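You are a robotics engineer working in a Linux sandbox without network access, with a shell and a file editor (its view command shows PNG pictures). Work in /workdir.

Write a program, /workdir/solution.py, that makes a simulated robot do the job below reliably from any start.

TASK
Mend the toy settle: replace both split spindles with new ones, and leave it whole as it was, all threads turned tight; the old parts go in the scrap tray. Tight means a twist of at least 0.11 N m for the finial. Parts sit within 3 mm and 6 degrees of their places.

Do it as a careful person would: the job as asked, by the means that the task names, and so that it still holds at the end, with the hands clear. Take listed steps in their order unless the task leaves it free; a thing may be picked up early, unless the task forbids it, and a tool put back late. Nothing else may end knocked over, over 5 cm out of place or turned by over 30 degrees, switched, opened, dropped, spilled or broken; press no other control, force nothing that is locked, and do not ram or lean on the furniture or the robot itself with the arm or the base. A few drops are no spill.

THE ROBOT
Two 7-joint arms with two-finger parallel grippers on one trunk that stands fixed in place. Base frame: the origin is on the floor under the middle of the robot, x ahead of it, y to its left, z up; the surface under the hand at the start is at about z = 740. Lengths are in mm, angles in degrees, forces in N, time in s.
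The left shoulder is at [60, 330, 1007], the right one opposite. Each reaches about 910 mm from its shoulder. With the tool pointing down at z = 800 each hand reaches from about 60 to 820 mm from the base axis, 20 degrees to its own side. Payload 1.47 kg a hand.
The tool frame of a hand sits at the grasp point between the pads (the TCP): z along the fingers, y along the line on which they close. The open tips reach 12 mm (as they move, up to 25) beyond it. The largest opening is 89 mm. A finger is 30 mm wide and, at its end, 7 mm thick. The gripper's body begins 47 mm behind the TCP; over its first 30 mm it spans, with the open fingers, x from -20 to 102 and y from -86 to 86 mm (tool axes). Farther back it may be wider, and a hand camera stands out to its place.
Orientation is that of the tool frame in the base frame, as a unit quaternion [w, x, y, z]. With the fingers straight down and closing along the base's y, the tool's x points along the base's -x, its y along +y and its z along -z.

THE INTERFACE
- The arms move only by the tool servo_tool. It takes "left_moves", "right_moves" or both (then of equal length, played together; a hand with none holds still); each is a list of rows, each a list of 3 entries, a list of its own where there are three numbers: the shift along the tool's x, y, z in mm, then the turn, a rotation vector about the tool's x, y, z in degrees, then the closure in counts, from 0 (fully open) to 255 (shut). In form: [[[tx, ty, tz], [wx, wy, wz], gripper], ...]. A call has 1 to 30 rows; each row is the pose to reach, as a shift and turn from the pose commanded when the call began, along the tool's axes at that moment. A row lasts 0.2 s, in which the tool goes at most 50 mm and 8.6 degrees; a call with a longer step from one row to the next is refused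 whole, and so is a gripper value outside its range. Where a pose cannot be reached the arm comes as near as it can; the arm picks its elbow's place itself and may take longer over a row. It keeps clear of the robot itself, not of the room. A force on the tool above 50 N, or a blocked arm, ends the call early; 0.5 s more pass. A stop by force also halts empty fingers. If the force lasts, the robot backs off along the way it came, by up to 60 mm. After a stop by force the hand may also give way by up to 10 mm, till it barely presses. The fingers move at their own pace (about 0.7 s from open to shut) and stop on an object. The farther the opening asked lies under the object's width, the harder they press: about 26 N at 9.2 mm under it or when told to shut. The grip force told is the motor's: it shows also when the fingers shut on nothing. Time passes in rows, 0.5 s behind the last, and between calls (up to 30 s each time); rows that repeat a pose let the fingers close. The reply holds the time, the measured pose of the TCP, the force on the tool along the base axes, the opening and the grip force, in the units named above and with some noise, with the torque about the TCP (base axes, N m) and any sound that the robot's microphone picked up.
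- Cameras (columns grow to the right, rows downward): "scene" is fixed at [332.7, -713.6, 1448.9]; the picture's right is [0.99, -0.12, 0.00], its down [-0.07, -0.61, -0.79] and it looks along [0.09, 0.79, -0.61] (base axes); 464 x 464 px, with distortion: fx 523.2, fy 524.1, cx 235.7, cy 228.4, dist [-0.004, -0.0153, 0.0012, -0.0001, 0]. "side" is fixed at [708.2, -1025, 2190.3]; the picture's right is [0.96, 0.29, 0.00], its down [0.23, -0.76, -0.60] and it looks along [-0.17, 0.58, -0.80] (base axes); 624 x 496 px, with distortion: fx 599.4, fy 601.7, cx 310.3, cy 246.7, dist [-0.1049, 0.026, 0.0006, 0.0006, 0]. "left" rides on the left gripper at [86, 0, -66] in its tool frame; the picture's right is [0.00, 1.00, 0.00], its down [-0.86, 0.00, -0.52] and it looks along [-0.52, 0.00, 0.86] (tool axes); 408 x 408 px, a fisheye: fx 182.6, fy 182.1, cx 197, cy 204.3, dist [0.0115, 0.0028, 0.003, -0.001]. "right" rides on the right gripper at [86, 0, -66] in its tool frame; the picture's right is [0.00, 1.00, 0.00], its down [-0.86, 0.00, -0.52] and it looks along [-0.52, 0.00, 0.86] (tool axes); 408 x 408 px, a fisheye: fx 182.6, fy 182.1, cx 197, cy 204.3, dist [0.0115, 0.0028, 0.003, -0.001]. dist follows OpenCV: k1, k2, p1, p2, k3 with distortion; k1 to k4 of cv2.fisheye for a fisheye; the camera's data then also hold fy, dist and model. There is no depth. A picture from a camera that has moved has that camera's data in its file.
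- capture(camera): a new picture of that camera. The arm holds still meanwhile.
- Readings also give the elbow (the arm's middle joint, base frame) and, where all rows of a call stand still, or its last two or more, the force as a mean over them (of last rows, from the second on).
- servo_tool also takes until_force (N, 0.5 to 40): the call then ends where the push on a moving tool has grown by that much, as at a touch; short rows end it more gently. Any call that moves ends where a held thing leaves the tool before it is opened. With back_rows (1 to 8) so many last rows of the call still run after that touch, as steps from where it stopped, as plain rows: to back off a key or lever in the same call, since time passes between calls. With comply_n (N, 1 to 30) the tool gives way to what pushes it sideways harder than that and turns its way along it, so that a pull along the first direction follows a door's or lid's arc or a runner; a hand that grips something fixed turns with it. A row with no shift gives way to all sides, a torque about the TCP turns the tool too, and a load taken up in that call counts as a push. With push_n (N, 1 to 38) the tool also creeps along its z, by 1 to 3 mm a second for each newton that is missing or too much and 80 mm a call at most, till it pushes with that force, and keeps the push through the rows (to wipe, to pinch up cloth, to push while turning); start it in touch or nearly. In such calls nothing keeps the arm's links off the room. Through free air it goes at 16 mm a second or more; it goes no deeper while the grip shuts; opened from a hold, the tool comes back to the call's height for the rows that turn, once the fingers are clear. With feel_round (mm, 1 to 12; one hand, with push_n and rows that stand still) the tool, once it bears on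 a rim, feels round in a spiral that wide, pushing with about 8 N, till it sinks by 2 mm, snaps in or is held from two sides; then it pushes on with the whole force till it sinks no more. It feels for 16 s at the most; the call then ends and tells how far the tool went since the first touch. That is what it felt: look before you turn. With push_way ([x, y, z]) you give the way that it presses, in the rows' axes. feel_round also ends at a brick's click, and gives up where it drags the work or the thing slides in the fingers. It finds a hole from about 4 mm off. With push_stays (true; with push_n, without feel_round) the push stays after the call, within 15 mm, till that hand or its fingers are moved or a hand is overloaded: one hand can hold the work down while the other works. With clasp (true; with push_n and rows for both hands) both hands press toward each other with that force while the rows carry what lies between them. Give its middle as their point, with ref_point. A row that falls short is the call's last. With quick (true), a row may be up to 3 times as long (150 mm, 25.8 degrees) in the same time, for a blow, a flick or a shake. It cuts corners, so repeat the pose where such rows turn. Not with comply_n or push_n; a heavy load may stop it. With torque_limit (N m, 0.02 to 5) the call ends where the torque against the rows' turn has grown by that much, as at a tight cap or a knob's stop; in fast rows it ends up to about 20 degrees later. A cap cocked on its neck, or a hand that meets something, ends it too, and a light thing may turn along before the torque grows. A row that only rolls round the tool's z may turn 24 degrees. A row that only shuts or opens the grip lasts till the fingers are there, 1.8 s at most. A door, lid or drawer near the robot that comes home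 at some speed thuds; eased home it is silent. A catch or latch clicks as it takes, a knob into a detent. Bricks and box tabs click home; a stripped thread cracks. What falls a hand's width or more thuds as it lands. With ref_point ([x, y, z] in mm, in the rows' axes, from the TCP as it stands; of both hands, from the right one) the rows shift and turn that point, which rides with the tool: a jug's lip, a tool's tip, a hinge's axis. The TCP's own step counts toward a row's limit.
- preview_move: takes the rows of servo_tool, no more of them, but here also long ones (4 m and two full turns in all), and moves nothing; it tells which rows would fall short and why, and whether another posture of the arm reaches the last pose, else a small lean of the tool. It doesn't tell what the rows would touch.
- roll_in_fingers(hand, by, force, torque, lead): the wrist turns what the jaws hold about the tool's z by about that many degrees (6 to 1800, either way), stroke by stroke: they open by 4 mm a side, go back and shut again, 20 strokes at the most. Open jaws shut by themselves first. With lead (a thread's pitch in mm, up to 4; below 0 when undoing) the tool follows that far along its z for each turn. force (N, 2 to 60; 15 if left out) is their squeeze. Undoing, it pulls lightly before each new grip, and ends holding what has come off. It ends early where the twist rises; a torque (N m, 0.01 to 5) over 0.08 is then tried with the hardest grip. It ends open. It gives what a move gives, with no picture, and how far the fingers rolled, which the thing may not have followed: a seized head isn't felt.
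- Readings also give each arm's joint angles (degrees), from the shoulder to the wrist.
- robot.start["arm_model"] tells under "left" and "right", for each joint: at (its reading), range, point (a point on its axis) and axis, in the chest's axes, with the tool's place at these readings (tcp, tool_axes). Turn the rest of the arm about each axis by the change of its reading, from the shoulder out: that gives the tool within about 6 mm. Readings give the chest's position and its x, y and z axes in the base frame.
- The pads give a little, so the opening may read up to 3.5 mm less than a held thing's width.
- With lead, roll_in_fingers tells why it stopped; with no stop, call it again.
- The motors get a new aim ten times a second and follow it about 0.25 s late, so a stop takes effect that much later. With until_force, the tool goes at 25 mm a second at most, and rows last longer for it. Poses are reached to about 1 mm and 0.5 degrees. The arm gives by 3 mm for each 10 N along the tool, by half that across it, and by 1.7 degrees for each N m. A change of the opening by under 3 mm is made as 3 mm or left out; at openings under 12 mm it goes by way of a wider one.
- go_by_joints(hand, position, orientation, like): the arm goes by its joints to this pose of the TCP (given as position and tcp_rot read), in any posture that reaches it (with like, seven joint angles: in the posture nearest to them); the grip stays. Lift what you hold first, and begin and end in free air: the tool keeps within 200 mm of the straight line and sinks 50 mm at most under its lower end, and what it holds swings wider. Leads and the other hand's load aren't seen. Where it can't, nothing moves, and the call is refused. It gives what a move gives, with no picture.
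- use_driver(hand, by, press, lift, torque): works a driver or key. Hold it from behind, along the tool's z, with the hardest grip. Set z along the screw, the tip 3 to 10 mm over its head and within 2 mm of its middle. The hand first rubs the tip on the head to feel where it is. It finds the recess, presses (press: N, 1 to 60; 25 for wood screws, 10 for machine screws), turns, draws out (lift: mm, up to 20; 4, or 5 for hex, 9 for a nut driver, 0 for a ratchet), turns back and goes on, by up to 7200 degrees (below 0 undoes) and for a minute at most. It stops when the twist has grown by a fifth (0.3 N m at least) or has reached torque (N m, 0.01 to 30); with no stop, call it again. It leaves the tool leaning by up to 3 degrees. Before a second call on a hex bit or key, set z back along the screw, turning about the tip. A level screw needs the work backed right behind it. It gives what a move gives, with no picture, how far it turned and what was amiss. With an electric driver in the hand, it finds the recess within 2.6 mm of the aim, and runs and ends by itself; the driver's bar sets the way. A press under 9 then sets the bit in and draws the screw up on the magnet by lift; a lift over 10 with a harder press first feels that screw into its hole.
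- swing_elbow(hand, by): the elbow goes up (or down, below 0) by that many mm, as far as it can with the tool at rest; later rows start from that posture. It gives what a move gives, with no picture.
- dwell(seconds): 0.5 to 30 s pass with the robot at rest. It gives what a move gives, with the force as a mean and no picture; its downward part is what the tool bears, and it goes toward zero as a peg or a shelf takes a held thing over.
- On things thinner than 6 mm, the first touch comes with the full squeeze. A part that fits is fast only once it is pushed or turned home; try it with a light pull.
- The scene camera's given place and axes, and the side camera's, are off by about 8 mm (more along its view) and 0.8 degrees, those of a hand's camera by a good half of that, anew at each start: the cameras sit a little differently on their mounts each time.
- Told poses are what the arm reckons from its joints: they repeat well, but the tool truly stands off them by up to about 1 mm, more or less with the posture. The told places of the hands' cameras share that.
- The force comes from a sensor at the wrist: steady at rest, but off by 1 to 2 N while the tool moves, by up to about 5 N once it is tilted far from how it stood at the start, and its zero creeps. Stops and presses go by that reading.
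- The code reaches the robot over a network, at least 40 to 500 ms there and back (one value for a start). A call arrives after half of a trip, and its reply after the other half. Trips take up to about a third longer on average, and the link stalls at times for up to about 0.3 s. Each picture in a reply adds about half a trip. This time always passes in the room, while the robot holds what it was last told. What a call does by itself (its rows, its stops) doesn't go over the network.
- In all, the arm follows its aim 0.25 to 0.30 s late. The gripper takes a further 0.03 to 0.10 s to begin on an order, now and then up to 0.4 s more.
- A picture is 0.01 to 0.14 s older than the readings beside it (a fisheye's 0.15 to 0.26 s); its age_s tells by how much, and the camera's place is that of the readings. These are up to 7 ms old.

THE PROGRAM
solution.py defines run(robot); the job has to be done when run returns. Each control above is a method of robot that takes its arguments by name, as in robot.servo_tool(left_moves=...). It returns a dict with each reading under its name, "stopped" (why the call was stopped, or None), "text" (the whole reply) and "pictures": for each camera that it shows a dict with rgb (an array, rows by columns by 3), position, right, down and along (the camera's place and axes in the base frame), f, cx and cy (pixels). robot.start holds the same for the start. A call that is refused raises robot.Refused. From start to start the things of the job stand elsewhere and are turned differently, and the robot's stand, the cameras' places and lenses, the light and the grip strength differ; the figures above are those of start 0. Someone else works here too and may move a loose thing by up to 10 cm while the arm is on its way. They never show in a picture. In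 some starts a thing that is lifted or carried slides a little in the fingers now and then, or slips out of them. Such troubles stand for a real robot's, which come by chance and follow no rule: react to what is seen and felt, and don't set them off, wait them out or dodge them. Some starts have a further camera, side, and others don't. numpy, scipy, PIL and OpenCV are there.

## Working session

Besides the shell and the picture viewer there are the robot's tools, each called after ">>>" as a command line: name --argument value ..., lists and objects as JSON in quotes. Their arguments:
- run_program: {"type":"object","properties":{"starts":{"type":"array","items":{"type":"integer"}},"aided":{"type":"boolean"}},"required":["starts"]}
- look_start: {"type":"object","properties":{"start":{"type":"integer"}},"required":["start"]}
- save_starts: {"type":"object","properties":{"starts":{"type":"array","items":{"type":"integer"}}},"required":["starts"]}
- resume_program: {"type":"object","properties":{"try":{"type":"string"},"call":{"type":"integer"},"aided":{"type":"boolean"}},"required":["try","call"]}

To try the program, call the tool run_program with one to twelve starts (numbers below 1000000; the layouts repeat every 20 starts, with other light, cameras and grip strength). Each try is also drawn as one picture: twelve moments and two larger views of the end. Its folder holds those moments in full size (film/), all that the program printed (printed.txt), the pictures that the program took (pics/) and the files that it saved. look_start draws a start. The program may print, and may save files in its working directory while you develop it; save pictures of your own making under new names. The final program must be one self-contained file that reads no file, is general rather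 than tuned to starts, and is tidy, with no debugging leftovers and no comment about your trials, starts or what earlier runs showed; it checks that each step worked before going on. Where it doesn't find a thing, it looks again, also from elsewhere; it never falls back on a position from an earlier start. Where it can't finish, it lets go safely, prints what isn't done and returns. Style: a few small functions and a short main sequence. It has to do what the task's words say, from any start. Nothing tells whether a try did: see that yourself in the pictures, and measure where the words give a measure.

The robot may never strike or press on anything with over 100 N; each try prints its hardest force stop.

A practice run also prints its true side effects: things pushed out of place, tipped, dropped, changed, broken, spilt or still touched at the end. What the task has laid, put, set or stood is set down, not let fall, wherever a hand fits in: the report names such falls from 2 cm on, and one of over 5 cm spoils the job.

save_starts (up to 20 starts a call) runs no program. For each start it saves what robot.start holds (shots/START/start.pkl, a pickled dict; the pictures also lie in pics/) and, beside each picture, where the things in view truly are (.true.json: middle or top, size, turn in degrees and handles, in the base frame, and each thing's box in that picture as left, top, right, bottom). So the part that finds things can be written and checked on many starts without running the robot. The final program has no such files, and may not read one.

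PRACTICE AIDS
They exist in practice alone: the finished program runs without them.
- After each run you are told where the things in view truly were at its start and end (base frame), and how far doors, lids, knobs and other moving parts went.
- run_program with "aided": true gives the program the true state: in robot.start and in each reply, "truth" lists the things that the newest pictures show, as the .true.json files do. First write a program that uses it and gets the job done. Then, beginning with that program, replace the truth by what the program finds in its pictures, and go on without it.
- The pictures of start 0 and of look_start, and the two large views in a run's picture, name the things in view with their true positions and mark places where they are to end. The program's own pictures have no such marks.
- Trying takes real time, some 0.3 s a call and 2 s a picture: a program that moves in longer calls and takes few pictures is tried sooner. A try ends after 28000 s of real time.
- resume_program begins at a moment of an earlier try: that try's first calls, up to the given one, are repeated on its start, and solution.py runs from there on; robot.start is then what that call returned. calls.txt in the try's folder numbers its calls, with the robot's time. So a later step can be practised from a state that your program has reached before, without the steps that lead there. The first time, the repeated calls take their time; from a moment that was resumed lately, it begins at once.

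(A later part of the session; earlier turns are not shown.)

>>> run_program --starts '[8,19,21,26,29,27,28,30,31,32,33,34]' --aided true

```text
start 8: the program ran to its end; ended at 715 s after 411 calls; force stops 0; side effects: none; picture: runs/019_start8/film.png
truly, at the start (base frame, mm): toy settle seat middle [510.0, 40.0, 841.0], turned -90.0 degrees; cream spindle middle [546.0, 112.0, 867.0], turned -90.0 degrees; cream spindle middle [590.0, 295.0, 805.0], turned -90.0 degrees; cream spindle middle [546.0, 40.0, 867.0], turned -90.0 degrees; cream spindle middle [546.0, 4.0, 867.0], turned -90.0 degrees; cream spindle middle [590.0, 245.0, 805.0], turned -90.0 degrees; crest rail middle [546.0, 40.0, 928.0], turned -90.0 degrees; finial middle [546.0, 148.0, 950.0], turned -90.0 degrees; finial middle [546.0, -68.0, 950.0], turned -90.0 degrees; split spindle middle [546.0, 76.0, 867.0], turned -90.0 degrees; split spindle middle [546.0, -32.0, 867.0], turned -90.0 degrees; scrap top [674.0, -229.0, 745.0], turned -103.0 degrees; stubby wax brush middle [415.0, -300.0, 783.0], turned -90.0 degrees
truly, at the end (base frame, mm): toy settle seat middle [510.0, 40.0, 841.0], turned -91.0 degrees; cream spindle middle [547.0, 111.0, 867.0], turned -91.0 degrees; cream spindle middle [546.0, -32.0, 867.0], turned 60.0 degrees; cream spindle middle [546.0, 40.0, 867.0], turned -91.0 degrees; cream spindle middle [546.0, 4.0, 867.0], turned -90.0 degrees; cream spindle middle [547.0, 76.0, 867.0], turned 43.0 degrees; crest rail middle [546.0, 40.0, 928.0], turned -91.0 degrees; finial middle [548.0, 148.0, 950.0], turned -15.0 degrees; finial middle [545.0, -68.0, 950.0], turned 111.0 degrees; split spindle middle [674.0, -214.0, 753.0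], turned -103.0 degrees; split spindle middle [668.0, -244.0, 753.0], turned -102.0 degrees; scrap top [674.0, -229.0, 745.0], turned -103.0 degrees; stubby wax brush middle [415.0, -300.0, 783.0], turned -90.0 degrees; brown wax pot middle [455.0, -360.0, 766.0], turned -90.0 degrees; spindle block middle [590.0, 270.0, 753.0], turned -90.0 degrees; white wax pot middle [455.0, -440.0, 766.0], turned -90.0 degrees
turned 2394.9223775747496
turned 2161.828025750799
done
t 715.4 calls 411 real 1058

start 19: the program ran to its end; ended at 384 s after 239 calls; force stops 0; side effects: none; picture: runs/019_start19/film.png
truly, at the start (base frame, mm): toy settle seat middle [410.0, 40.0, 841.0], turned -90.0 degrees; cream spindle middle [446.0, 112.0, 867.0], turned -90.0 degrees; cream spindle middle [515.0, 293.0, 805.0], turned -83.0 degrees; cream spindle middle [446.0, 40.0, 867.0], turned -90.0 degrees; cream spindle middle [446.0, 4.0, 867.0], turned -90.0 degrees; cream spindle middle [522.0, 243.0, 805.0], turned -83.0 degrees; crest rail middle [446.0, 40.0, 928.0], turned -90.0 degrees; finial middle [446.0, 148.0, 950.0], turned -90.0 degrees; finial middle [446.0, -68.0, 950.0], turned -90.0 degrees; split spindle middle [446.0, 76.0, 867.0], turned -90.0 degrees; split spindle middle [446.0, -32.0, 867.0], turned -90.0 degrees; scrap top [495.0, -228.0, 745.0], turned -84.0 degrees; stubby wax brush middle [315.0, -300.0, 783.0], turned -90.0 degrees; spindle block middle [519.0, 268.0, 753.0], turned -83.0 degrees
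truly, at the end (base frame, mm): toy settle seat middle [411.0, 40.0, 841.0], turned -90.0 degrees; cream spindle middle [446.0, 112.0, 867.0], turned -90.0 degrees; cream spindle middle [555.0, -32.0, 748.0], turned 111.0 degrees; cream spindle middle [447.0, 40.0, 867.0], turned -90.0 degrees; cream spindle middle [447.0, 4.0, 867.0], turned -90.0 degrees; cream spindle middle [521.0, 243.0, 805.0], turned -83.0 degrees; crest rail middle [267.0, -62.0, 760.0], turned -89.0 degrees; finial middle [379.0, 131.0, 844.0], turned 71.0 degrees; finial middle [379.0, -52.0, 844.0], turned 102.0 degrees; split spindle middle [489.0, -212.0, 753.0], turned -84.0 degrees; split spindle middle [493.0, -245.0, 753.0], turned -84.0 degrees; scrap top [495.0, -228.0, 745.0], turned -84.0 degrees; stubby wax brush middle [315.0, -300.0, 783.0], turned -90.0 degrees; brown wax pot middle [355.0, -360.0, 766.0], turned -90.0 degrees; white wax pot middle [355.0, -440.0, 766.0], turned -90.0 degrees; yellow wax pot middle [355.0, -520.0, 766.0], turned -90.0 degrees
   (trouble t=378.0 call 233: a part slipped out of the left hand in go.servo.check_load)
not finished: a part slipped out of the left hand
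t 383.7 calls 239 real 532

start 21: the program ran to its end; ended at 876 s after 408 calls; force stops 0; side effects: none; picture: runs/019_start21/film.png
truly, at the start (base frame, mm): toy settle seat middle [410.0, 40.0, 841.0], turned -90.0 degrees; cream spindle middle [446.0, 112.0, 867.0], turned -90.0 degrees; cream spindle middle [511.0, 286.0, 805.0], turned -84.0 degrees; cream spindle middle [446.0, 40.0, 867.0], turned -90.0 degrees; cream spindle middle [446.0, 4.0, 867.0], turned -90.0 degrees; cream spindle middle [516.0, 236.0, 805.0], turned -84.0 degrees; crest rail middle [446.0, 40.0, 928.0], turned -90.0 degrees; finial middle [446.0, 148.0, 950.0], turned -90.0 degrees; finial middle [446.0, -68.0, 950.0], turned -90.0 degrees; split spindle middle [446.0, 76.0, 867.0], turned -90.0 degrees; split spindle middle [446.0, -32.0, 867.0], turned -90.0 degrees; scrap top [517.0, -249.0, 745.0], turned -101.0 degrees; stubby wax brush middle [315.0, -300.0, 783.0], turned -90.0 degrees; brown wax pot middle [355.0, -360.0, 766.0], turned -90.0 degrees; scrap tray middle [517.0, -249.0, 755.0], turned -101.0 degrees; spindle block middle [513.0, 261.0, 753.0], turned -84.0 degrees
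truly, at the end (base frame, mm): toy settle seat middle [411.0, 38.0, 841.0], turned -91.0 degrees; cream spindle middle [448.0, 109.0, 867.0], turned -91.0 degrees; cream spindle middle [446.0, -35.0, 867.0], turned 59.0 degrees; cream spindle middle [447.0, 37.0, 867.0], turned -92.0 degrees; cream spindle middle [446.0, 1.0, 867.0], turned -91.0 degrees; cream spindle middle [448.0, 73.0, 867.0], turned 59.0 degrees; crest rail middle [446.0, 37.0, 928.0], turned -91.0 degrees; finial middle [449.0, 145.0, 950.0], turned -16.0 degrees; finial middle [445.0, -71.0, 950.0], turned -15.0 degrees; split spindle middle [514.0, -238.0, 752.0], turned -101.0 degrees; split spindle middle [509.0, -268.0, 753.0], turned -100.0 degrees; scrap top [517.0, -249.0, 745.0], turned -101.0 degrees; stubby wax brush middle [315.0, -300.0, 783.0], turned -90.0 degrees; brown wax pot middle [355.0, -360.0, 766.0], turned -90.0 degrees; white wax pot middle [355.0, -440.0, 766.0], turned -90.0 degrees; spindle block middle [513.0, 261.0, 753.0], turned -84.0 degrees
turned 2166.4780690227317
turned 2164.839583553811
done
t 875.8 calls 408 real 1115

start 26: the program ran to its end; ended at 711 s after 411 calls; force stops 0; side effects: none; picture: runs/019_start26/film.png
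truly, at the start (base frame, mm): toy settle seat middle [410.0, 90.0, 841.0], turned -90.0 degrees; cream spindle middle [446.0, 162.0, 867.0], turned -90.0 degrees; cream spindle middle [497.0, 344.0, 805.0], turned -88.0 degrees; cream spindle middle [446.0, 90.0, 867.0], turned -90.0 degrees; cream spindle middle [446.0, 54.0, 867.0], turned -90.0 degrees; cream spindle middle [498.0, 294.0, 805.0], turned -88.0 degrees; crest rail middle [446.0, 90.0, 928.0], turned -90.0 degrees; finial middle [446.0, 198.0, 950.0], turned -90.0 degrees; finial middle [446.0, -18.0, 950.0], turned -90.0 degrees; split spindle middle [446.0, 126.0, 867.0], turned -90.0 degrees; split spindle middle [446.0, 18.0, 867.0], turned -90.0 degrees; scrap top [532.0, -157.0, 745.0], turned -77.0 degrees
truly, at the end (base frame, mm): toy settle seat middle [411.0, 91.0, 841.0], turned -91.0 degrees; cream spindle middle [448.0, 162.0, 867.0], turned -91.0 degrees; cream spindle middle [445.0, 18.0, 867.0], turned 59.0 degrees; cream spindle middle [447.0, 90.0, 867.0], turned -91.0 degrees; cream spindle middle [446.0, 54.0, 867.0], turned -91.0 degrees; cream spindle middle [448.0, 126.0, 867.0], turned 59.0 degrees; crest rail middle [446.0, 90.0, 928.0], turned -91.0 degrees; finial middle [449.0, 198.0, 950.0], turned -26.0 degrees; finial middle [445.0, -18.0, 950.0], turned -20.0 degrees; split spindle middle [525.0, -140.0, 753.0], turned -77.0 degrees; split spindle middle [531.0, -173.0, 753.0], turned -77.0 degrees; scrap top [532.0, -157.0, 745.0], turned -77.0 degrees; stubby wax brush middle [315.0, -250.0, 783.0], turned -90.0 degrees; brown wax pot middle [355.0, -310.0, 766.0], turned -90.0 degrees; white wax pot middle [355.0, -390.0, 766.0], turned -90.0 degrees;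 spindle block middle [497.0, 319.0, 753.0], turned -88.0 degrees
turned 2163.76320434871
turned 2165.0199019108904
done
t 711.1 calls 411 real 1046

start 29: the program ran to its end; ended at 761 s after 414 calls; force stops 0; side effects: none; picture: runs/019_start29/film.png
truly, at the start (base frame, mm): toy settle seat middle [410.0, 40.0, 841.0], turned -90.0 degrees; cream spindle middle [446.0, 112.0, 867.0], turned -90.0 degrees; cream spindle middle [490.0, 295.0, 805.0], turned -90.0 degrees; cream spindle middle [446.0, 40.0, 867.0], turned -90.0 degrees; cream spindle middle [446.0, 4.0, 867.0], turned -90.0 degrees; cream spindle middle [490.0, 245.0, 805.0], turned -90.0 degrees; crest rail middle [446.0, 40.0, 928.0], turned -90.0 degrees; finial middle [446.0, 148.0, 950.0], turned -90.0 degrees; finial middle [446.0, -68.0, 950.0], turned -90.0 degrees; split spindle middle [446.0, 76.0, 867.0], turned -90.0 degrees; split spindle middle [446.0, -32.0, 867.0], turned -90.0 degrees; scrap top [515.0, -221.0, 745.0], turned -94.0 degrees; stubby wax brush middle [315.0, -300.0, 783.0], turned -90.0 degrees; spindle block middle [490.0, 270.0, 753.0], turned -90.0 degrees
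truly, at the end (base frame, mm): toy settle seat middle [409.0, 42.0, 841.0], turned -91.0 degrees; cream spindle middle [446.0, 114.0, 867.0], turned -91.0 degrees; cream spindle middle [444.0, -30.0, 867.0], turned 41.0 degrees; cream spindle middle [445.0, 42.0, 867.0], turned -91.0 degrees; cream spindle middle [444.0, 6.0, 867.0], turned -91.0 degrees; cream spindle middle [446.0, 78.0, 867.0], turned 45.0 degrees; crest rail middle [445.0, 42.0, 928.0], turned -91.0 degrees; finial middle [447.0, 150.0, 950.0], turned -18.0 degrees; finial middle [443.0, -66.0, 950.0], turned -16.0 degrees; split spindle middle [511.0, -203.0, 753.0], turned -94.0 degrees; split spindle middle [509.0, -237.0, 753.0], turned -95.0 degrees; scrap top [515.0, -221.0, 745.0], turned -94.0 degrees; stubby wax brush middle [315.0, -300.0, 783.0], turned -90.0 degrees; brown wax pot middle [355.0, -360.0, 766.0], turned -90.0 degrees; spindle block middle [490.0, 270.0, 753.0], turned -90.0 degrees; white wax pot middle [355.0, -440.0, 766.0], turned -90.0 degrees
turned 2163.8335821374867
turned 2162.882358076239
done
t 761.3 calls 414 real 1046

start 27: the program ran to its end; ended at 737 s after 417 calls; force stops 0; side effects: none; picture: runs/019_start27/film.png
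truly, at the start (base frame, mm): toy settle seat middle [460.0, 40.0, 841.0], turned -90.0 degrees; cream spindle middle [496.0, 112.0, 867.0], turned -90.0 degrees; cream spindle middle [540.0, 295.0, 805.0], turned -90.0 degrees; cream spindle middle [496.0, 40.0, 867.0], turned -90.0 degrees; cream spindle middle [496.0, 4.0, 867.0], turned -90.0 degrees; cream spindle middle [540.0, 245.0, 805.0], turned -90.0 degrees; crest rail middle [496.0, 40.0, 928.0], turned -90.0 degrees; finial middle [496.0, 148.0, 950.0], turned -90.0 degrees; finial middle [496.0, -68.0, 950.0], turned -90.0 degrees; split spindle middle [496.0, 76.0, 867.0], turned -90.0 degrees; split spindle middle [496.0, -32.0, 867.0], turned -90.0 degrees; scrap top [558.0, -253.0, 745.0], turned -97.0 degrees
truly, at the end (base frame, mm): toy settle seat middle [460.0, 39.0, 841.0], turned -90.0 degrees; cream spindle middle [496.0, 111.0, 867.0], turned -90.0 degrees; cream spindle middle [496.0, -33.0, 867.0], turned 59.0 degrees; cream spindle middle [496.0, 39.0, 867.0], turned -90.0 degrees; cream spindle middle [496.0, 3.0, 867.0], turned -90.0 degrees; cream spindle middle [497.0, 75.0, 867.0], turned 60.0 degrees; crest rail middle [496.0, 38.0, 928.0], turned -90.0 degrees; finial middle [496.0, 147.0, 950.0], turned -10.0 degrees; finial middle [497.0, -69.0, 950.0], turned -10.0 degrees; split spindle middle [556.0, -234.0, 753.0], turned -96.0 degrees; split spindle middle [552.0, -266.0, 753.0], turned -96.0 degrees; scrap top [558.0, -253.0, 745.0], turned -97.0 degrees; stubby wax brush middle [365.0, -300.0, 783.0], turned -90.0 degrees; brown wax pot middle [405.0, -360.0, 766.0], turned -90.0 degrees; white wax pot middle [405.0, -440.0, 766.0], turned -90.0 degrees; spindle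 block middle [540.0, 270.0, 753.0], turned -90.0 degrees
turned 2163.481278950515
turned 2166.026666908194
   (trouble t=731.0 call 411: the left hand was stopped on its way: stopped in row 4 (left hand): the arm was blocked (upper arm on something outside); the commanded pose is now the measured one in stand_by.travel.go)
not finished: the left hand was stopped on its way: stopped in row 4 (left hand): the arm was blocked (upper arm on something outside); the commanded pose is now the measured one
t 736.9 calls 417 real 1025

start 28: the program ran to its end; ended at 747 s after 413 calls; force stops 0; side effects: none; picture: runs/019_start28/film.png
truly, at the start (base frame, mm): toy settle seat middle [510.0, 40.0, 841.0], turned -90.0 degrees; cream spindle middle [546.0, 112.0, 867.0], turned -90.0 degrees; cream spindle middle [590.0, 295.0, 805.0], turned -90.0 degrees; cream spindle middle [546.0, 40.0, 867.0], turned -90.0 degrees; cream spindle middle [546.0, 4.0, 867.0], turned -90.0 degrees; cream spindle middle [590.0, 245.0, 805.0], turned -90.0 degrees; crest rail middle [546.0, 40.0, 928.0], turned -90.0 degrees; finial middle [546.0, 148.0, 950.0], turned -90.0 degrees; finial middle [546.0, -68.0, 950.0], turned -90.0 degrees; split spindle middle [546.0, 76.0, 867.0], turned -90.0 degrees; split spindle middle [546.0, -32.0, 867.0], turned -90.0 degrees; scrap top [674.0, -229.0, 745.0], turned -103.0 degrees; stubby wax brush middle [415.0, -300.0, 783.0], turned -90.0 degrees; brown wax pot middle [455.0, -360.0, 766.0], turned -90.0 degrees; wax pot lid middle [370.0, -360.0, 746.0], turned -90.0 degrees
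truly, at the end (base frame, mm): toy settle seat middle [546.0, 44.0, 841.0], turned -107.0 degrees; cream spindle middle [602.0, 102.0, 867.0], turned -107.0 degrees; cream spindle middle [559.0, -35.0, 867.0], turned 42.0 degrees; cream spindle middle [580.0, 34.0, 867.0], turned -107.0 degrees; cream spindle middle [569.0, 0.0, 867.0], turned -107.0 degrees; cream spindle middle [591.0, 68.0, 867.0], turned 42.0 degrees; crest rail middle [580.0, 34.0, 928.0], turned -107.0 degrees; finial middle [612.0, 137.0, 950.0], turned -23.0 degrees; finial middle [548.0, -69.0, 950.0], turned -38.0 degrees; split spindle middle [674.0, -212.0, 753.0], turned -102.0 degrees; split spindle middle [667.0, -243.0, 753.0], turned -103.0 degrees; scrap top [674.0, -229.0, 745.0], turned -103.0 degrees; stubby wax brush middle [415.0, -300.0, 783.0], turned -90.0 degrees; brown wax pot middle [455.0, -360.0, 766.0], turned -90.0 degrees; spindle block middle [590.0, 270.0, 753.0], turned -90.0 degrees; white wax pot middle [455.0, -440.0, 766.0], turned -90.0 degrees
turned 2165.746727366029
turned 2159.7103551251776
done
t 747.4 calls 413 real 1094

start 30: the program ran to its end; ended at 762 s after 433 calls; force stops 0; side effects: none; picture: runs/019_start30/film.png
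truly, at the start (base frame, mm): toy settle seat middle [410.0, 40.0, 841.0], turned -90.0 degrees; cream spindle middle [446.0, 112.0, 867.0], turned -90.0 degrees; cream spindle middle [490.0, 295.0, 805.0], turned -90.0 degrees; cream spindle middle [446.0, 40.0, 867.0], turned -90.0 degrees; cream spindle middle [446.0, 4.0, 867.0], turned -90.0 degrees; cream spindle middle [490.0, 245.0, 805.0], turned -90.0 degrees; crest rail middle [446.0, 40.0, 928.0], turned -90.0 degrees; finial middle [446.0, 148.0, 950.0], turned -90.0 degrees; finial middle [446.0, -68.0, 950.0], turned -90.0 degrees; split spindle middle [446.0, 76.0, 867.0], turned -90.0 degrees; split spindle middle [446.0, -32.0, 867.0], turned -90.0 degrees; scrap top [498.0, -206.0, 745.0], turned -94.0 degrees; stubby wax brush middle [315.0, -300.0, 783.0], turned -90.0 degrees; scrap tray middle [498.0, -206.0, 755.0], turned -94.0 degrees; brown wax pot middle [355.0, -360.0, 766.0], turned -90.0 degrees; wax pot lid middle [270.0, -360.0, 746.0], turned -90.0 degrees
truly, at the end (base frame, mm): toy settle seat middle [410.0, 38.0, 841.0], turned -90.0 degrees; cream spindle middle [446.0, 109.0, 867.0], turned -91.0 degrees; cream spindle middle [445.0, -35.0, 867.0], turned 59.0 degrees; cream spindle middle [446.0, 38.0, 867.0], turned -90.0 degrees; cream spindle middle [445.0, 2.0, 867.0], turned -90.0 degrees; cream spindle middle [446.0, 74.0, 867.0], turned 59.0 degrees; crest rail middle [446.0, 38.0, 928.0], turned -91.0 degrees; finial middle [447.0, 145.0, 950.0], turned -13.0 degrees; finial middle [445.0, -70.0, 950.0], turned -8.0 degrees; split spindle middle [495.0, -190.0, 753.0], turned -93.0 degrees; split spindle middle [494.0, -223.0, 753.0], turned -94.0 degrees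; scrap top [498.0, -206.0, 745.0], turned -94.0 degrees; stubby wax brush middle [315.0, -300.0, 783.0], turned -90.0 degrees; brown wax pot middle [355.0, -360.0, 766.0], turned -90.0 degrees; spindle block middle [490.0, 270.0, 753.0], turned -90.0 degrees; white wax pot middle [355.0, -440.0, 766.0], turned -90.0 degrees
turned 2170.6765124520844
turned 2163.156185566907
done
t 762.0 calls 433 real 1046

start 31: the program ran to its end; ended at 902 s after 427 calls; force stops 0; side effects: none; picture: runs/019_start31/film.png
truly, at the start (base frame, mm): toy settle seat middle [410.0, 140.0, 841.0], turned -90.0 degrees; cream spindle middle [446.0, 212.0, 867.0], turned -90.0 degrees; cream spindle middle [502.0, 401.0, 805.0], turned -96.0 degrees; cream spindle middle [446.0, 140.0, 867.0], turned -90.0 degrees; cream spindle middle [446.0, 104.0, 867.0], turned -90.0 degrees; cream spindle middle [497.0, 351.0, 805.0], turned -96.0 degrees; crest rail middle [446.0, 140.0, 928.0], turned -90.0 degrees; finial middle [446.0, 248.0, 950.0], turned -90.0 degrees; finial middle [446.0, 32.0, 950.0], turned -90.0 degrees; split spindle middle [446.0, 176.0, 867.0], turned -90.0 degrees; split spindle middle [446.0, 68.0, 867.0], turned -90.0 degrees; scrap top [565.0, -113.0, 745.0], turned -89.0 degrees; stubby wax brush middle [315.0, -200.0, 783.0], turned -90.0 degrees; brown wax pot middle [355.0, -260.0, 766.0], turned -90.0 degrees; scrap tray middle [565.0, -113.0, 755.0], turned -89.0 degrees; wax pot lid middle [270.0, -260.0, 746.0], turned -90.0 degrees
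truly, at the end (base frame, mm): toy settle seat middle [412.0, 140.0, 841.0], turned -90.0 degrees; cream spindle middle [449.0, 211.0, 867.0], turned -90.0 degrees; cream spindle middle [447.0, 68.0, 867.0], turned 59.0 degrees; cream spindle middle [448.0, 139.0, 867.0], turned -90.0 degrees; cream spindle middle [448.0, 104.0, 867.0], turned -90.0 degrees; cream spindle middle [448.0, 176.0, 867.0], turned 60.0 degrees; crest rail middle [448.0, 140.0, 928.0], turned -90.0 degrees; finial middle [449.0, 248.0, 950.0], turned -14.0 degrees; finial middle [447.0, 32.0, 950.0], turned -31.0 degrees; split spindle middle [561.0, -95.0, 753.0], turned -90.0 degrees; split spindle middle [561.0, -129.0, 753.0], turned -90.0 degrees; scrap top [565.0, -113.0, 745.0], turned -89.0 degrees; stubby wax brush middle [315.0, -200.0, 783.0], turned -90.0 degrees; brown wax pot middle [355.0, -260.0, 766.0], turned -90.0 degrees; spindle block middle [499.0, 376.0, 753.0], turned -96.0 degrees; white wax pot middle [355.0, -340.0, 766.0], turned -90.0 degrees
turned 2180.48066810255
turned 2168.001198497119
done
t 902.1 calls 427 real 1169

start 32: the program ran to its end; ended at 810 s after 414 calls; force stops 0; side effects: none; picture: runs/019_start32/film.png
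truly, at the start (base frame, mm): toy settle seat middle [410.0, 40.0, 841.0], turned -90.0 degrees; cream spindle middle [446.0, 112.0, 867.0], turned -90.0 degrees; cream spindle middle [509.0, 297.0, 805.0], turned -95.0 degrees; cream spindle middle [446.0, 40.0, 867.0], turned -90.0 degrees; cream spindle middle [446.0, 4.0, 867.0], turned -90.0 degrees; cream spindle middle [505.0, 247.0, 805.0], turned -95.0 degrees; crest rail middle [446.0, 40.0, 928.0], turned -90.0 degrees; finial middle [446.0, 148.0, 950.0], turned -90.0 degrees; finial middle [446.0, -68.0, 950.0], turned -90.0 degrees; split spindle middle [446.0, 76.0, 867.0], turned -90.0 degrees; split spindle middle [446.0, -32.0, 867.0], turned -90.0 degrees; scrap top [519.0, -216.0, 745.0], turned -68.0 degrees; stubby wax brush middle [315.0, -300.0, 783.0], turned -90.0 degrees; scrap tray middle [519.0, -216.0, 755.0], turned -68.0 degrees; brown wax pot middle [355.0, -360.0, 766.0], turned -90.0 degrees; spindle block middle [507.0, 272.0, 753.0], turned -95.0 degrees
truly, at the end (base frame, mm): toy settle seat middle [409.0, 39.0, 841.0], turned -90.0 degrees; cream spindle middle [445.0, 111.0, 867.0], turned -90.0 degrees; cream spindle middle [445.0, -34.0, 867.0], turned 59.0 degrees; cream spindle middle [445.0, 39.0, 867.0], turned -90.0 degrees; cream spindle middle [445.0, 3.0, 867.0], turned -90.0 degrees; cream spindle middle [445.0, 74.0, 867.0], turned 60.0 degrees; crest rail middle [445.0, 38.0, 928.0], turned -90.0 degrees; finial middle [446.0, 147.0, 950.0], turned -13.0 degrees; finial middle [445.0, -69.0, 950.0], turned -13.0 degrees; split spindle middle [512.0, -208.0, 752.0], turned -69.0 degrees; split spindle middle [521.0, -232.0, 753.0], turned -67.0 degrees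; scrap top [519.0, -216.0, 745.0], turned -68.0 degrees; stubby wax brush middle [315.0, -300.0, 783.0], turned -90.0 degrees; brown wax pot middle [355.0, -360.0, 766.0], turned -90.0 degrees; spindle block middle [508.0, 272.0, 753.0], turned -95.0 degrees; white wax pot middle [355.0, -440.0, 766.0], turned -90.0 degrees
turned 2169.5818235993183
turned 2166.848866120762
done
t 809.9 calls 414 real 1139

start 33: the program ran to its end; ended at 753 s after 411 calls; force stops 0; side effects: none; picture: runs/019_start33/film.png
truly, at the start (base frame, mm): toy settle seat middle [410.0, 140.0, 841.0], turned -90.0 degrees; cream spindle middle [446.0, 212.0, 867.0], turned -90.0 degrees; cream spindle middle [530.0, 383.0, 805.0], turned -85.0 degrees; cream spindle middle [446.0, 140.0, 867.0], turned -90.0 degrees; cream spindle middle [446.0, 104.0, 867.0], turned -90.0 degrees; cream spindle middle [535.0, 334.0, 805.0], turned -85.0 degrees; crest rail middle [446.0, 140.0, 928.0], turned -90.0 degrees; finial middle [446.0, 248.0, 950.0], turned -90.0 degrees; finial middle [446.0, 32.0, 950.0], turned -90.0 degrees; split spindle middle [446.0, 176.0, 867.0], turned -90.0 degrees; split spindle middle [446.0, 68.0, 867.0], turned -90.0 degrees; scrap top [563.0, -140.0, 745.0], turned -101.0 degrees; stubby wax brush middle [315.0, -200.0, 783.0], turned -90.0 degrees; brown wax pot middle [355.0, -260.0, 766.0], turned -90.0 degrees; scrap tray middle [563.0, -140.0, 755.0], turned -101.0 degrees; wax pot lid middle [270.0, -260.0, 746.0], turned -90.0 degrees
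truly, at the end (base frame, mm): toy settle seat middle [410.0, 140.0, 841.0], turned -91.0 degrees; cream spindle middle [447.0, 211.0, 867.0], turned -91.0 degrees; cream spindle middle [444.0, 67.0, 867.0], turned 59.0 degrees; cream spindle middle [445.0, 139.0, 867.0], turned -91.0 degrees; cream spindle middle [445.0, 103.0, 867.0], turned -91.0 degrees; cream spindle middle [446.0, 175.0, 867.0], turned 59.0 degrees; crest rail middle [445.0, 139.0, 928.0], turned -91.0 degrees; finial middle [447.0, 247.0, 950.0], turned -17.0 degrees; finial middle [444.0, 31.0, 950.0], turned -11.0 degrees; split spindle middle [562.0, -127.0, 753.0], turned -101.0 degrees; split spindle middle [555.0, -160.0, 753.0], turned -102.0 degrees; scrap top [563.0, -140.0, 745.0], turned -101.0 degrees; stubby wax brush middle [315.0, -200.0, 783.0], turned -90.0 degrees; brown wax pot middle [355.0, -260.0, 766.0], turned -90.0 degrees; white wax pot middle [355.0, -340.0, 766.0], turned -90.0 degrees; spindle block middle [533.0, 359.0, 753.0], turned -85.0 degrees
turned 2163.2778821103234
turned 2161.8728804415723
done
t 753.1 calls 411 real 997

start 34: the program ran to its end; ended at 262 s after 144 calls; force stops 0; side effects: none; picture: runs/019_start34/film.png
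truly, at the start (base frame, mm): toy settle seat middle [410.0, 40.0, 841.0], turned -90.0 degrees; cream spindle middle [446.0, 112.0, 867.0], turned -90.0 degrees; cream spindle middle [523.0, 272.0, 805.0], turned -86.0 degrees; cream spindle middle [446.0, 40.0, 867.0], turned -90.0 degrees; cream spindle middle [446.0, 4.0, 867.0], turned -90.0 degrees; cream spindle middle [526.0, 222.0, 805.0], turned -86.0 degrees; crest rail middle [446.0, 40.0, 928.0], turned -90.0 degrees; finial middle [446.0, 148.0, 950.0], turned -90.0 degrees; finial middle [446.0, -68.0, 950.0], turned -90.0 degrees; split spindle middle [446.0, 76.0, 867.0], turned -90.0 degrees; split spindle middle [446.0, -32.0, 867.0], turned -90.0 degrees; scrap top [516.0, -246.0, 745.0], turned -113.0 degrees; spindle block middle [524.0, 247.0, 753.0], turned -86.0 degrees; stubby wax brush middle [315.0, -300.0, 783.0], turned -90.0 degrees; scrap tray middle [516.0, -246.0, 755.0], turned -113.0 degrees
truly, at the end (base frame, mm): toy settle seat middle [410.0, 38.0, 841.0], turned -90.0 degrees; cream spindle middle [446.0, 110.0, 867.0], turned -90.0 degrees; cream spindle middle [523.0, 272.0, 805.0], turned -86.0 degrees; cream spindle middle [446.0, 39.0, 867.0], turned -90.0 degrees; cream spindle middle [447.0, 3.0, 867.0], turned -90.0 degrees; cream spindle middle [526.0, 222.0, 805.0], turned -86.0 degrees; crest rail middle [319.0, -48.0, 752.0], turned -79.0 degrees; finial middle [378.0, 130.0, 844.0], turned 72.0 degrees; finial middle [378.0, -53.0, 844.0], turned 91.0 degrees; split spindle middle [446.0, 74.0, 867.0], turned -90.0 degrees; split spindle middle [447.0, -33.0, 867.0], turned -90.0 degrees; scrap top [516.0, -246.0, 745.0], turned -113.0 degrees; stubby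 wax brush middle [315.0, -300.0, 783.0], turned -90.0 degrees; brown wax pot middle [355.0, -360.0, 766.0], turned -90.0 degrees; white wax pot middle [355.0, -440.0, 766.0], turned -90.0 degrees; yellow wax pot middle [355.0, -520.0, 766.0], turned -90.0 degrees
   (trouble t=255.1 call 138: a part slipped out of the left hand in go.servo.check_load)
not finished: a part slipped out of the left hand
t 261.3 calls 144 real 358
```

```bash
cd /workdir; ls; ls dev; wc -l dev/*.py; cat dev/mk.sh; cat dev/motion.py
```

```text
dev
pics
runs
shots
solution.py
start0
v
bench.py
cam.py
debug.py
e1.py
e2.py
e3.py
e4.py
e5.py
e6.py
e7.py
e8.py
e9.py
held.py
kin.py
lg.py
lib0.py
lib1.py
mk.sh
mont.py
motion.py
p1.py
st.py
st1.py
state.py
t1.py
t10.py
t11.py
t12.py
t13.py
t14.py
t15.py
t16.py
t2.py
t3.py
t4.py
t5.py
t6.py
t7.py
t8.py
t9.py
task.py
task_v1.py
vision.py
vt.py
wrap.py
x.py
x1.py
    28 dev/bench.py
    30 dev/cam.py
    54 dev/debug.py
    16 dev/e1.py
    21 dev/e2.py
    25 dev/e3.py
    30 dev/e4.py
    39 dev/e5.py
   107 dev/e6.py
    93 dev/e7.py
    12 dev/e8.py
    16 dev/e9.py
    19 dev/held.py
    28 dev/kin.py
    11 dev/lg.py
    49 dev/lib0.py
    83 dev/lib1.py
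    14 dev/mont.py
   213 dev/motion.py
    19 dev/p1.py
     9 dev/st.py
    20 dev/st1.py
    13 dev/state.py
     9 dev/t1.py
    13 dev/t10.py
     5 dev/t11.py
     6 dev/t12.py
    10 dev/t13.py
    18 dev/t14.py
    11 dev/t15.py
    32 dev/t16.py
    13 dev/t2.py
    11 dev/t3.py
    34 dev/t4.py
    19 dev/t5.py
    18 dev/t6.py
    12 dev/t7.py
     5 dev/t8.py
     6 dev/t9.py
   407 dev/task.py
   376 dev/task_v1.py
   245 dev/vision.py
    63 dev/vt.py
    27 dev/wrap.py
    23 dev/x.py
    14 dev/x1.py
  2326 total
#!/bin/sh
cd /workdir/dev; cat motion.py vision.py task.py debug.py wrap.py $1 > ../solution.py; python3 -c "import ast;ast.parse(open('../solution.py').read())"
import numpy as np, cv2
from scipy.ndimage import gaussian_filter1d
from scipy.spatial.transform import Rotation

DOWN = np.diag([-1.0, 1.0, -1.0])
UP = np.array([0.0, 0.0, 1.0])
NO = (0, 0, 0)
SHUT = 255
CARRY = 1055.0


class Trouble(Exception):
    """A step did not work out."""


class Lost(Trouble):
    """A part has left the fingers."""


def vec(*a):
    return np.array(a, float)


def turn(rotvec):
    """Rotation matrix of a rotation vector in degrees."""
    return Rotation.from_rotvec(np.radians(rotvec)).as_matrix()


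def turn_of(matrix):
    return np.degrees(Rotation.from_matrix(matrix).as_rotvec())


def heading(matrix):
    return np.degrees(np.arctan2(matrix[1, 0], matrix[0, 0]))


def wrap(angle, period=360.0):
    return (angle + period / 2) % period - period / 2


def compose(outer, inner):
    """Poses are (place, axes)."""
    return outer[0] + outer[1] @ inner[0], outer[1] @ inner[1]


def inverse(pose):
    return -pose[1].T @ pose[0], pose[1].T


def told_frame(picture):
    axes = np.array([picture["right"], picture["down"], picture["along"]], float).T
    return vec(*picture["position"]), Rotation.from_matrix(axes).as_matrix()


def attitude(yaw, pitch=0.0):
    """Fingers down; at yaw 0 the camera is on the robot's side; pitch leans the fingers away from it."""
    return turn([0, 0, yaw]) @ turn([0, -pitch, 0]) @ DOWN


def lean_and_yaw(matrix):
    axis = np.cross(-UP, matrix[:, 2])
    size = np.linalg.norm(axis)
    lean = axis / (size + 1e-12) * np.degrees(np.arctan2(size, -matrix[2, 2]))
    return lean, heading(turn(-lean) @ matrix @ DOWN)


class Hand:
    """One arm: its readings, its commanded pose and its moves in the base frame."""

    def __init__(self, robot, side):
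        self.robot, self.side = robot, side
        self.sign = 1 if side == "left" else -1
        self.shoulder = np.add(robot.start["arm_model"][side]["point"][0], robot.start["chest position"])
        self.reply = robot.start
        self.aim = self.pose()
        self.closure, self.load = 0, None
        self.mount = np.zeros(6)
        self.camera = compose(inverse(self.aim), told_frame(robot.start["pictures"][side]))

    def read(self, name):
        return self.reply[f"{self.side}_{name}"]

    def pose(self):
        w, x, y, z = self.read("tcp_rot")
        return vec(*self.read("position")), Rotation.from_quat([x, y, z, w]).as_matrix()

    def yaw(self):
        """The tool's yaw, counted through the wrist's whole range."""
        j = self.read("joint angles")
        rough = j[6] + 180 - j[0] - j[2] * np.cos(np.radians(j[1])) + j[4] * np.cos(np.radians(j[5]))
        return self.sign * rough + wrap(lean_and_yaw(self.aim[1])[1] - self.sign * rough)

    def bearing(self, point):
        return np.degrees(np.arctan2(point[1] - self.shoulder[1], point[0] - self.shoulder[0]))

    def servo(self, rows, **options):
        """Plays rows of (shift, turn[, closure]); returns why it stopped, or None."""
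        rows = [[[float(v) for v in r[0]], [float(v) for v in r[1]], int(r[2] if len(r) > 2 else self.closure)]
                for r in rows]
        self.reply = self.robot.servo_tool(**{f"{self.side}_moves": rows}, **options)
        self.closure = rows[-1][2]
        place, axes = self.aim
        place, axes = place + axes @ rows[-1][0], axes @ turn(rows[-1][1])
        now, now_axes = self.pose()
        miss = turn_of(axes.T @ now_axes)
        if self.reply["stopped"] or "push_n" in options or np.linalg.norm(now - place) > 3 or np.linalg.norm(miss) > 2:
            self.aim = now, now_axes
        else:
            self.aim = (place + now) / 2, axes @ turn(miss / 2)
        self.check_load()
        return self.reply["stopped"]

    def check_load(self):
        if self.load and self.read("gripper_width") < self.load - 5:
            self.load = None
            raise Lost(f"a part slipped out of the {self.side} hand")

    def command(self, name, **arguments):
        self.reply = getattr(self.robot, name)(hand=self.side, **arguments)
        self.aim = self.pose()
        return self.reply["stopped"]

    def roll(self, angle):
        count = min(int(np.ceil(abs(angle) / (12 if self.load else 23.5))), 30)
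        return self.servo([((0, 0, 0), (0, 0, angle * i / count)) for i in range(1, count + 1)])

    def rows_to(self, place, axes, step):
        start, start_axes = self.aim
        shift, change = start_axes.T @ (place - start), turn_of(start_axes.T @ axes)
        count = int(np.ceil(max(np.linalg.norm(shift) / step, np.linalg.norm(change) / 8, 1)))
        shares = np.linspace(0, 1, min(count, 30) + 1)[1:]
        if self.load and step > 10:
            shares = (1 - np.cos(np.linspace(0, np.pi, min(3 * count, 30) + 1)[1:])) / 2
        return [(shift * share, change * share) for share in shares]

    def go(self, place, axes=None, step=45, within=3.0):
        """Goes straight to a pose, rolling the way that the wrist's range allows, and checks the arrival."""
        place = vec(*place)
        axes = self.aim[1] if axes is None else axes
        bearing = self.bearing(place)
        spin = bearing + self.sign * (self.sign * (lean_and_yaw(axes)[1] - bearing) % 360) - self.yaw()
        stopped = self.roll(-spin) if abs(spin) > 25 else None
        for attempt in range(4):
            stopped = stopped or self.servo(self.rows_to(place, axes, step))
            if stopped:
                raise Trouble(f"the {self.side} hand was stopped on its way: {stopped}")
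            now, now_axes = self.pose()
            miss, skew = np.linalg.norm(now - place), np.linalg.norm(turn_of(now_axes.T @ axes))
            if miss < within and skew < within * 0.7:
                return
        raise Trouble(f"the {self.side} hand did not reach {np.round(place)}")

    def shift(self, by, **options):
        self.go(self.aim[0] + by, **options)

    def travel(self, place, axes=None):
        """Goes up, across and down."""
        level = max(min(self.aim[0][2], CARRY), place[2])
        if level > self.aim[0][2] + 5:
            self.go((*self.aim[0][:2], level))
        self.raise_elbow()
        if level > place[2] + 5:
            self.go((*place[:2], level), axes, within=20)
        self.go(place, axes)
        self.raise_elbow()

    def raise_elbow(self):
        """Keeps the elbow from straying out to the side, where the room may end."""
        angles = self.read("joint angles")
        if angles[1] < -12 and abs(angles[2]) > 30:
            aim = self.aim
            self.command("swing_elbow", by=150)
            self.aim = aim

    def ease(self, place, axes=None):
        """Goes slowly to a pose where nothing should be in the way."""
        axes = self.aim[1] if axes is None else axes
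        if self.servo(self.rows_to(place, axes, 5), until_force=5):
            raise Trouble(f"the {self.side} hand was stopped: {self.reply['stopped']}")
        if np.linalg.norm(self.pose()[0] - place) > 1.3:
            self.go(place, axes)

    def touch(self, by, force=3.0, step=2.0):
        """Moves by this much at most; True if it met something."""
        return bool(self.servo(self.rows_to(self.aim[0] + by, self.aim[1], step), until_force=force))

    def press(self, force):
        self.servo([(NO, NO)] * 4, push_n=force)

    def height(self):
        return self.read("position")[2]

    def rest(self):
        """Stands still for a moment; returns the upward force on the tool."""
        self.reply = self.robot.dwell(seconds=0.5)
        self.check_load()
        return self.read("ft_force")[2]

    def look(self):
        self.rest()
        return View(self, self.robot.capture(camera=self.side)["pictures"][self.side])

    def open(self, width):
        self.load = None
        self.servo([((0, 0, 0), (0, 0, 0), closure_for(width))])

    def shut(self):
        self.servo([((0, 0, 0), (0, 0, 0), SHUT)] * 2)
        return self.read("gripper_width")


def closure_for(width):
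    return int(np.clip(round((88.9 - width) / 0.3486), 0, SHUT))
```

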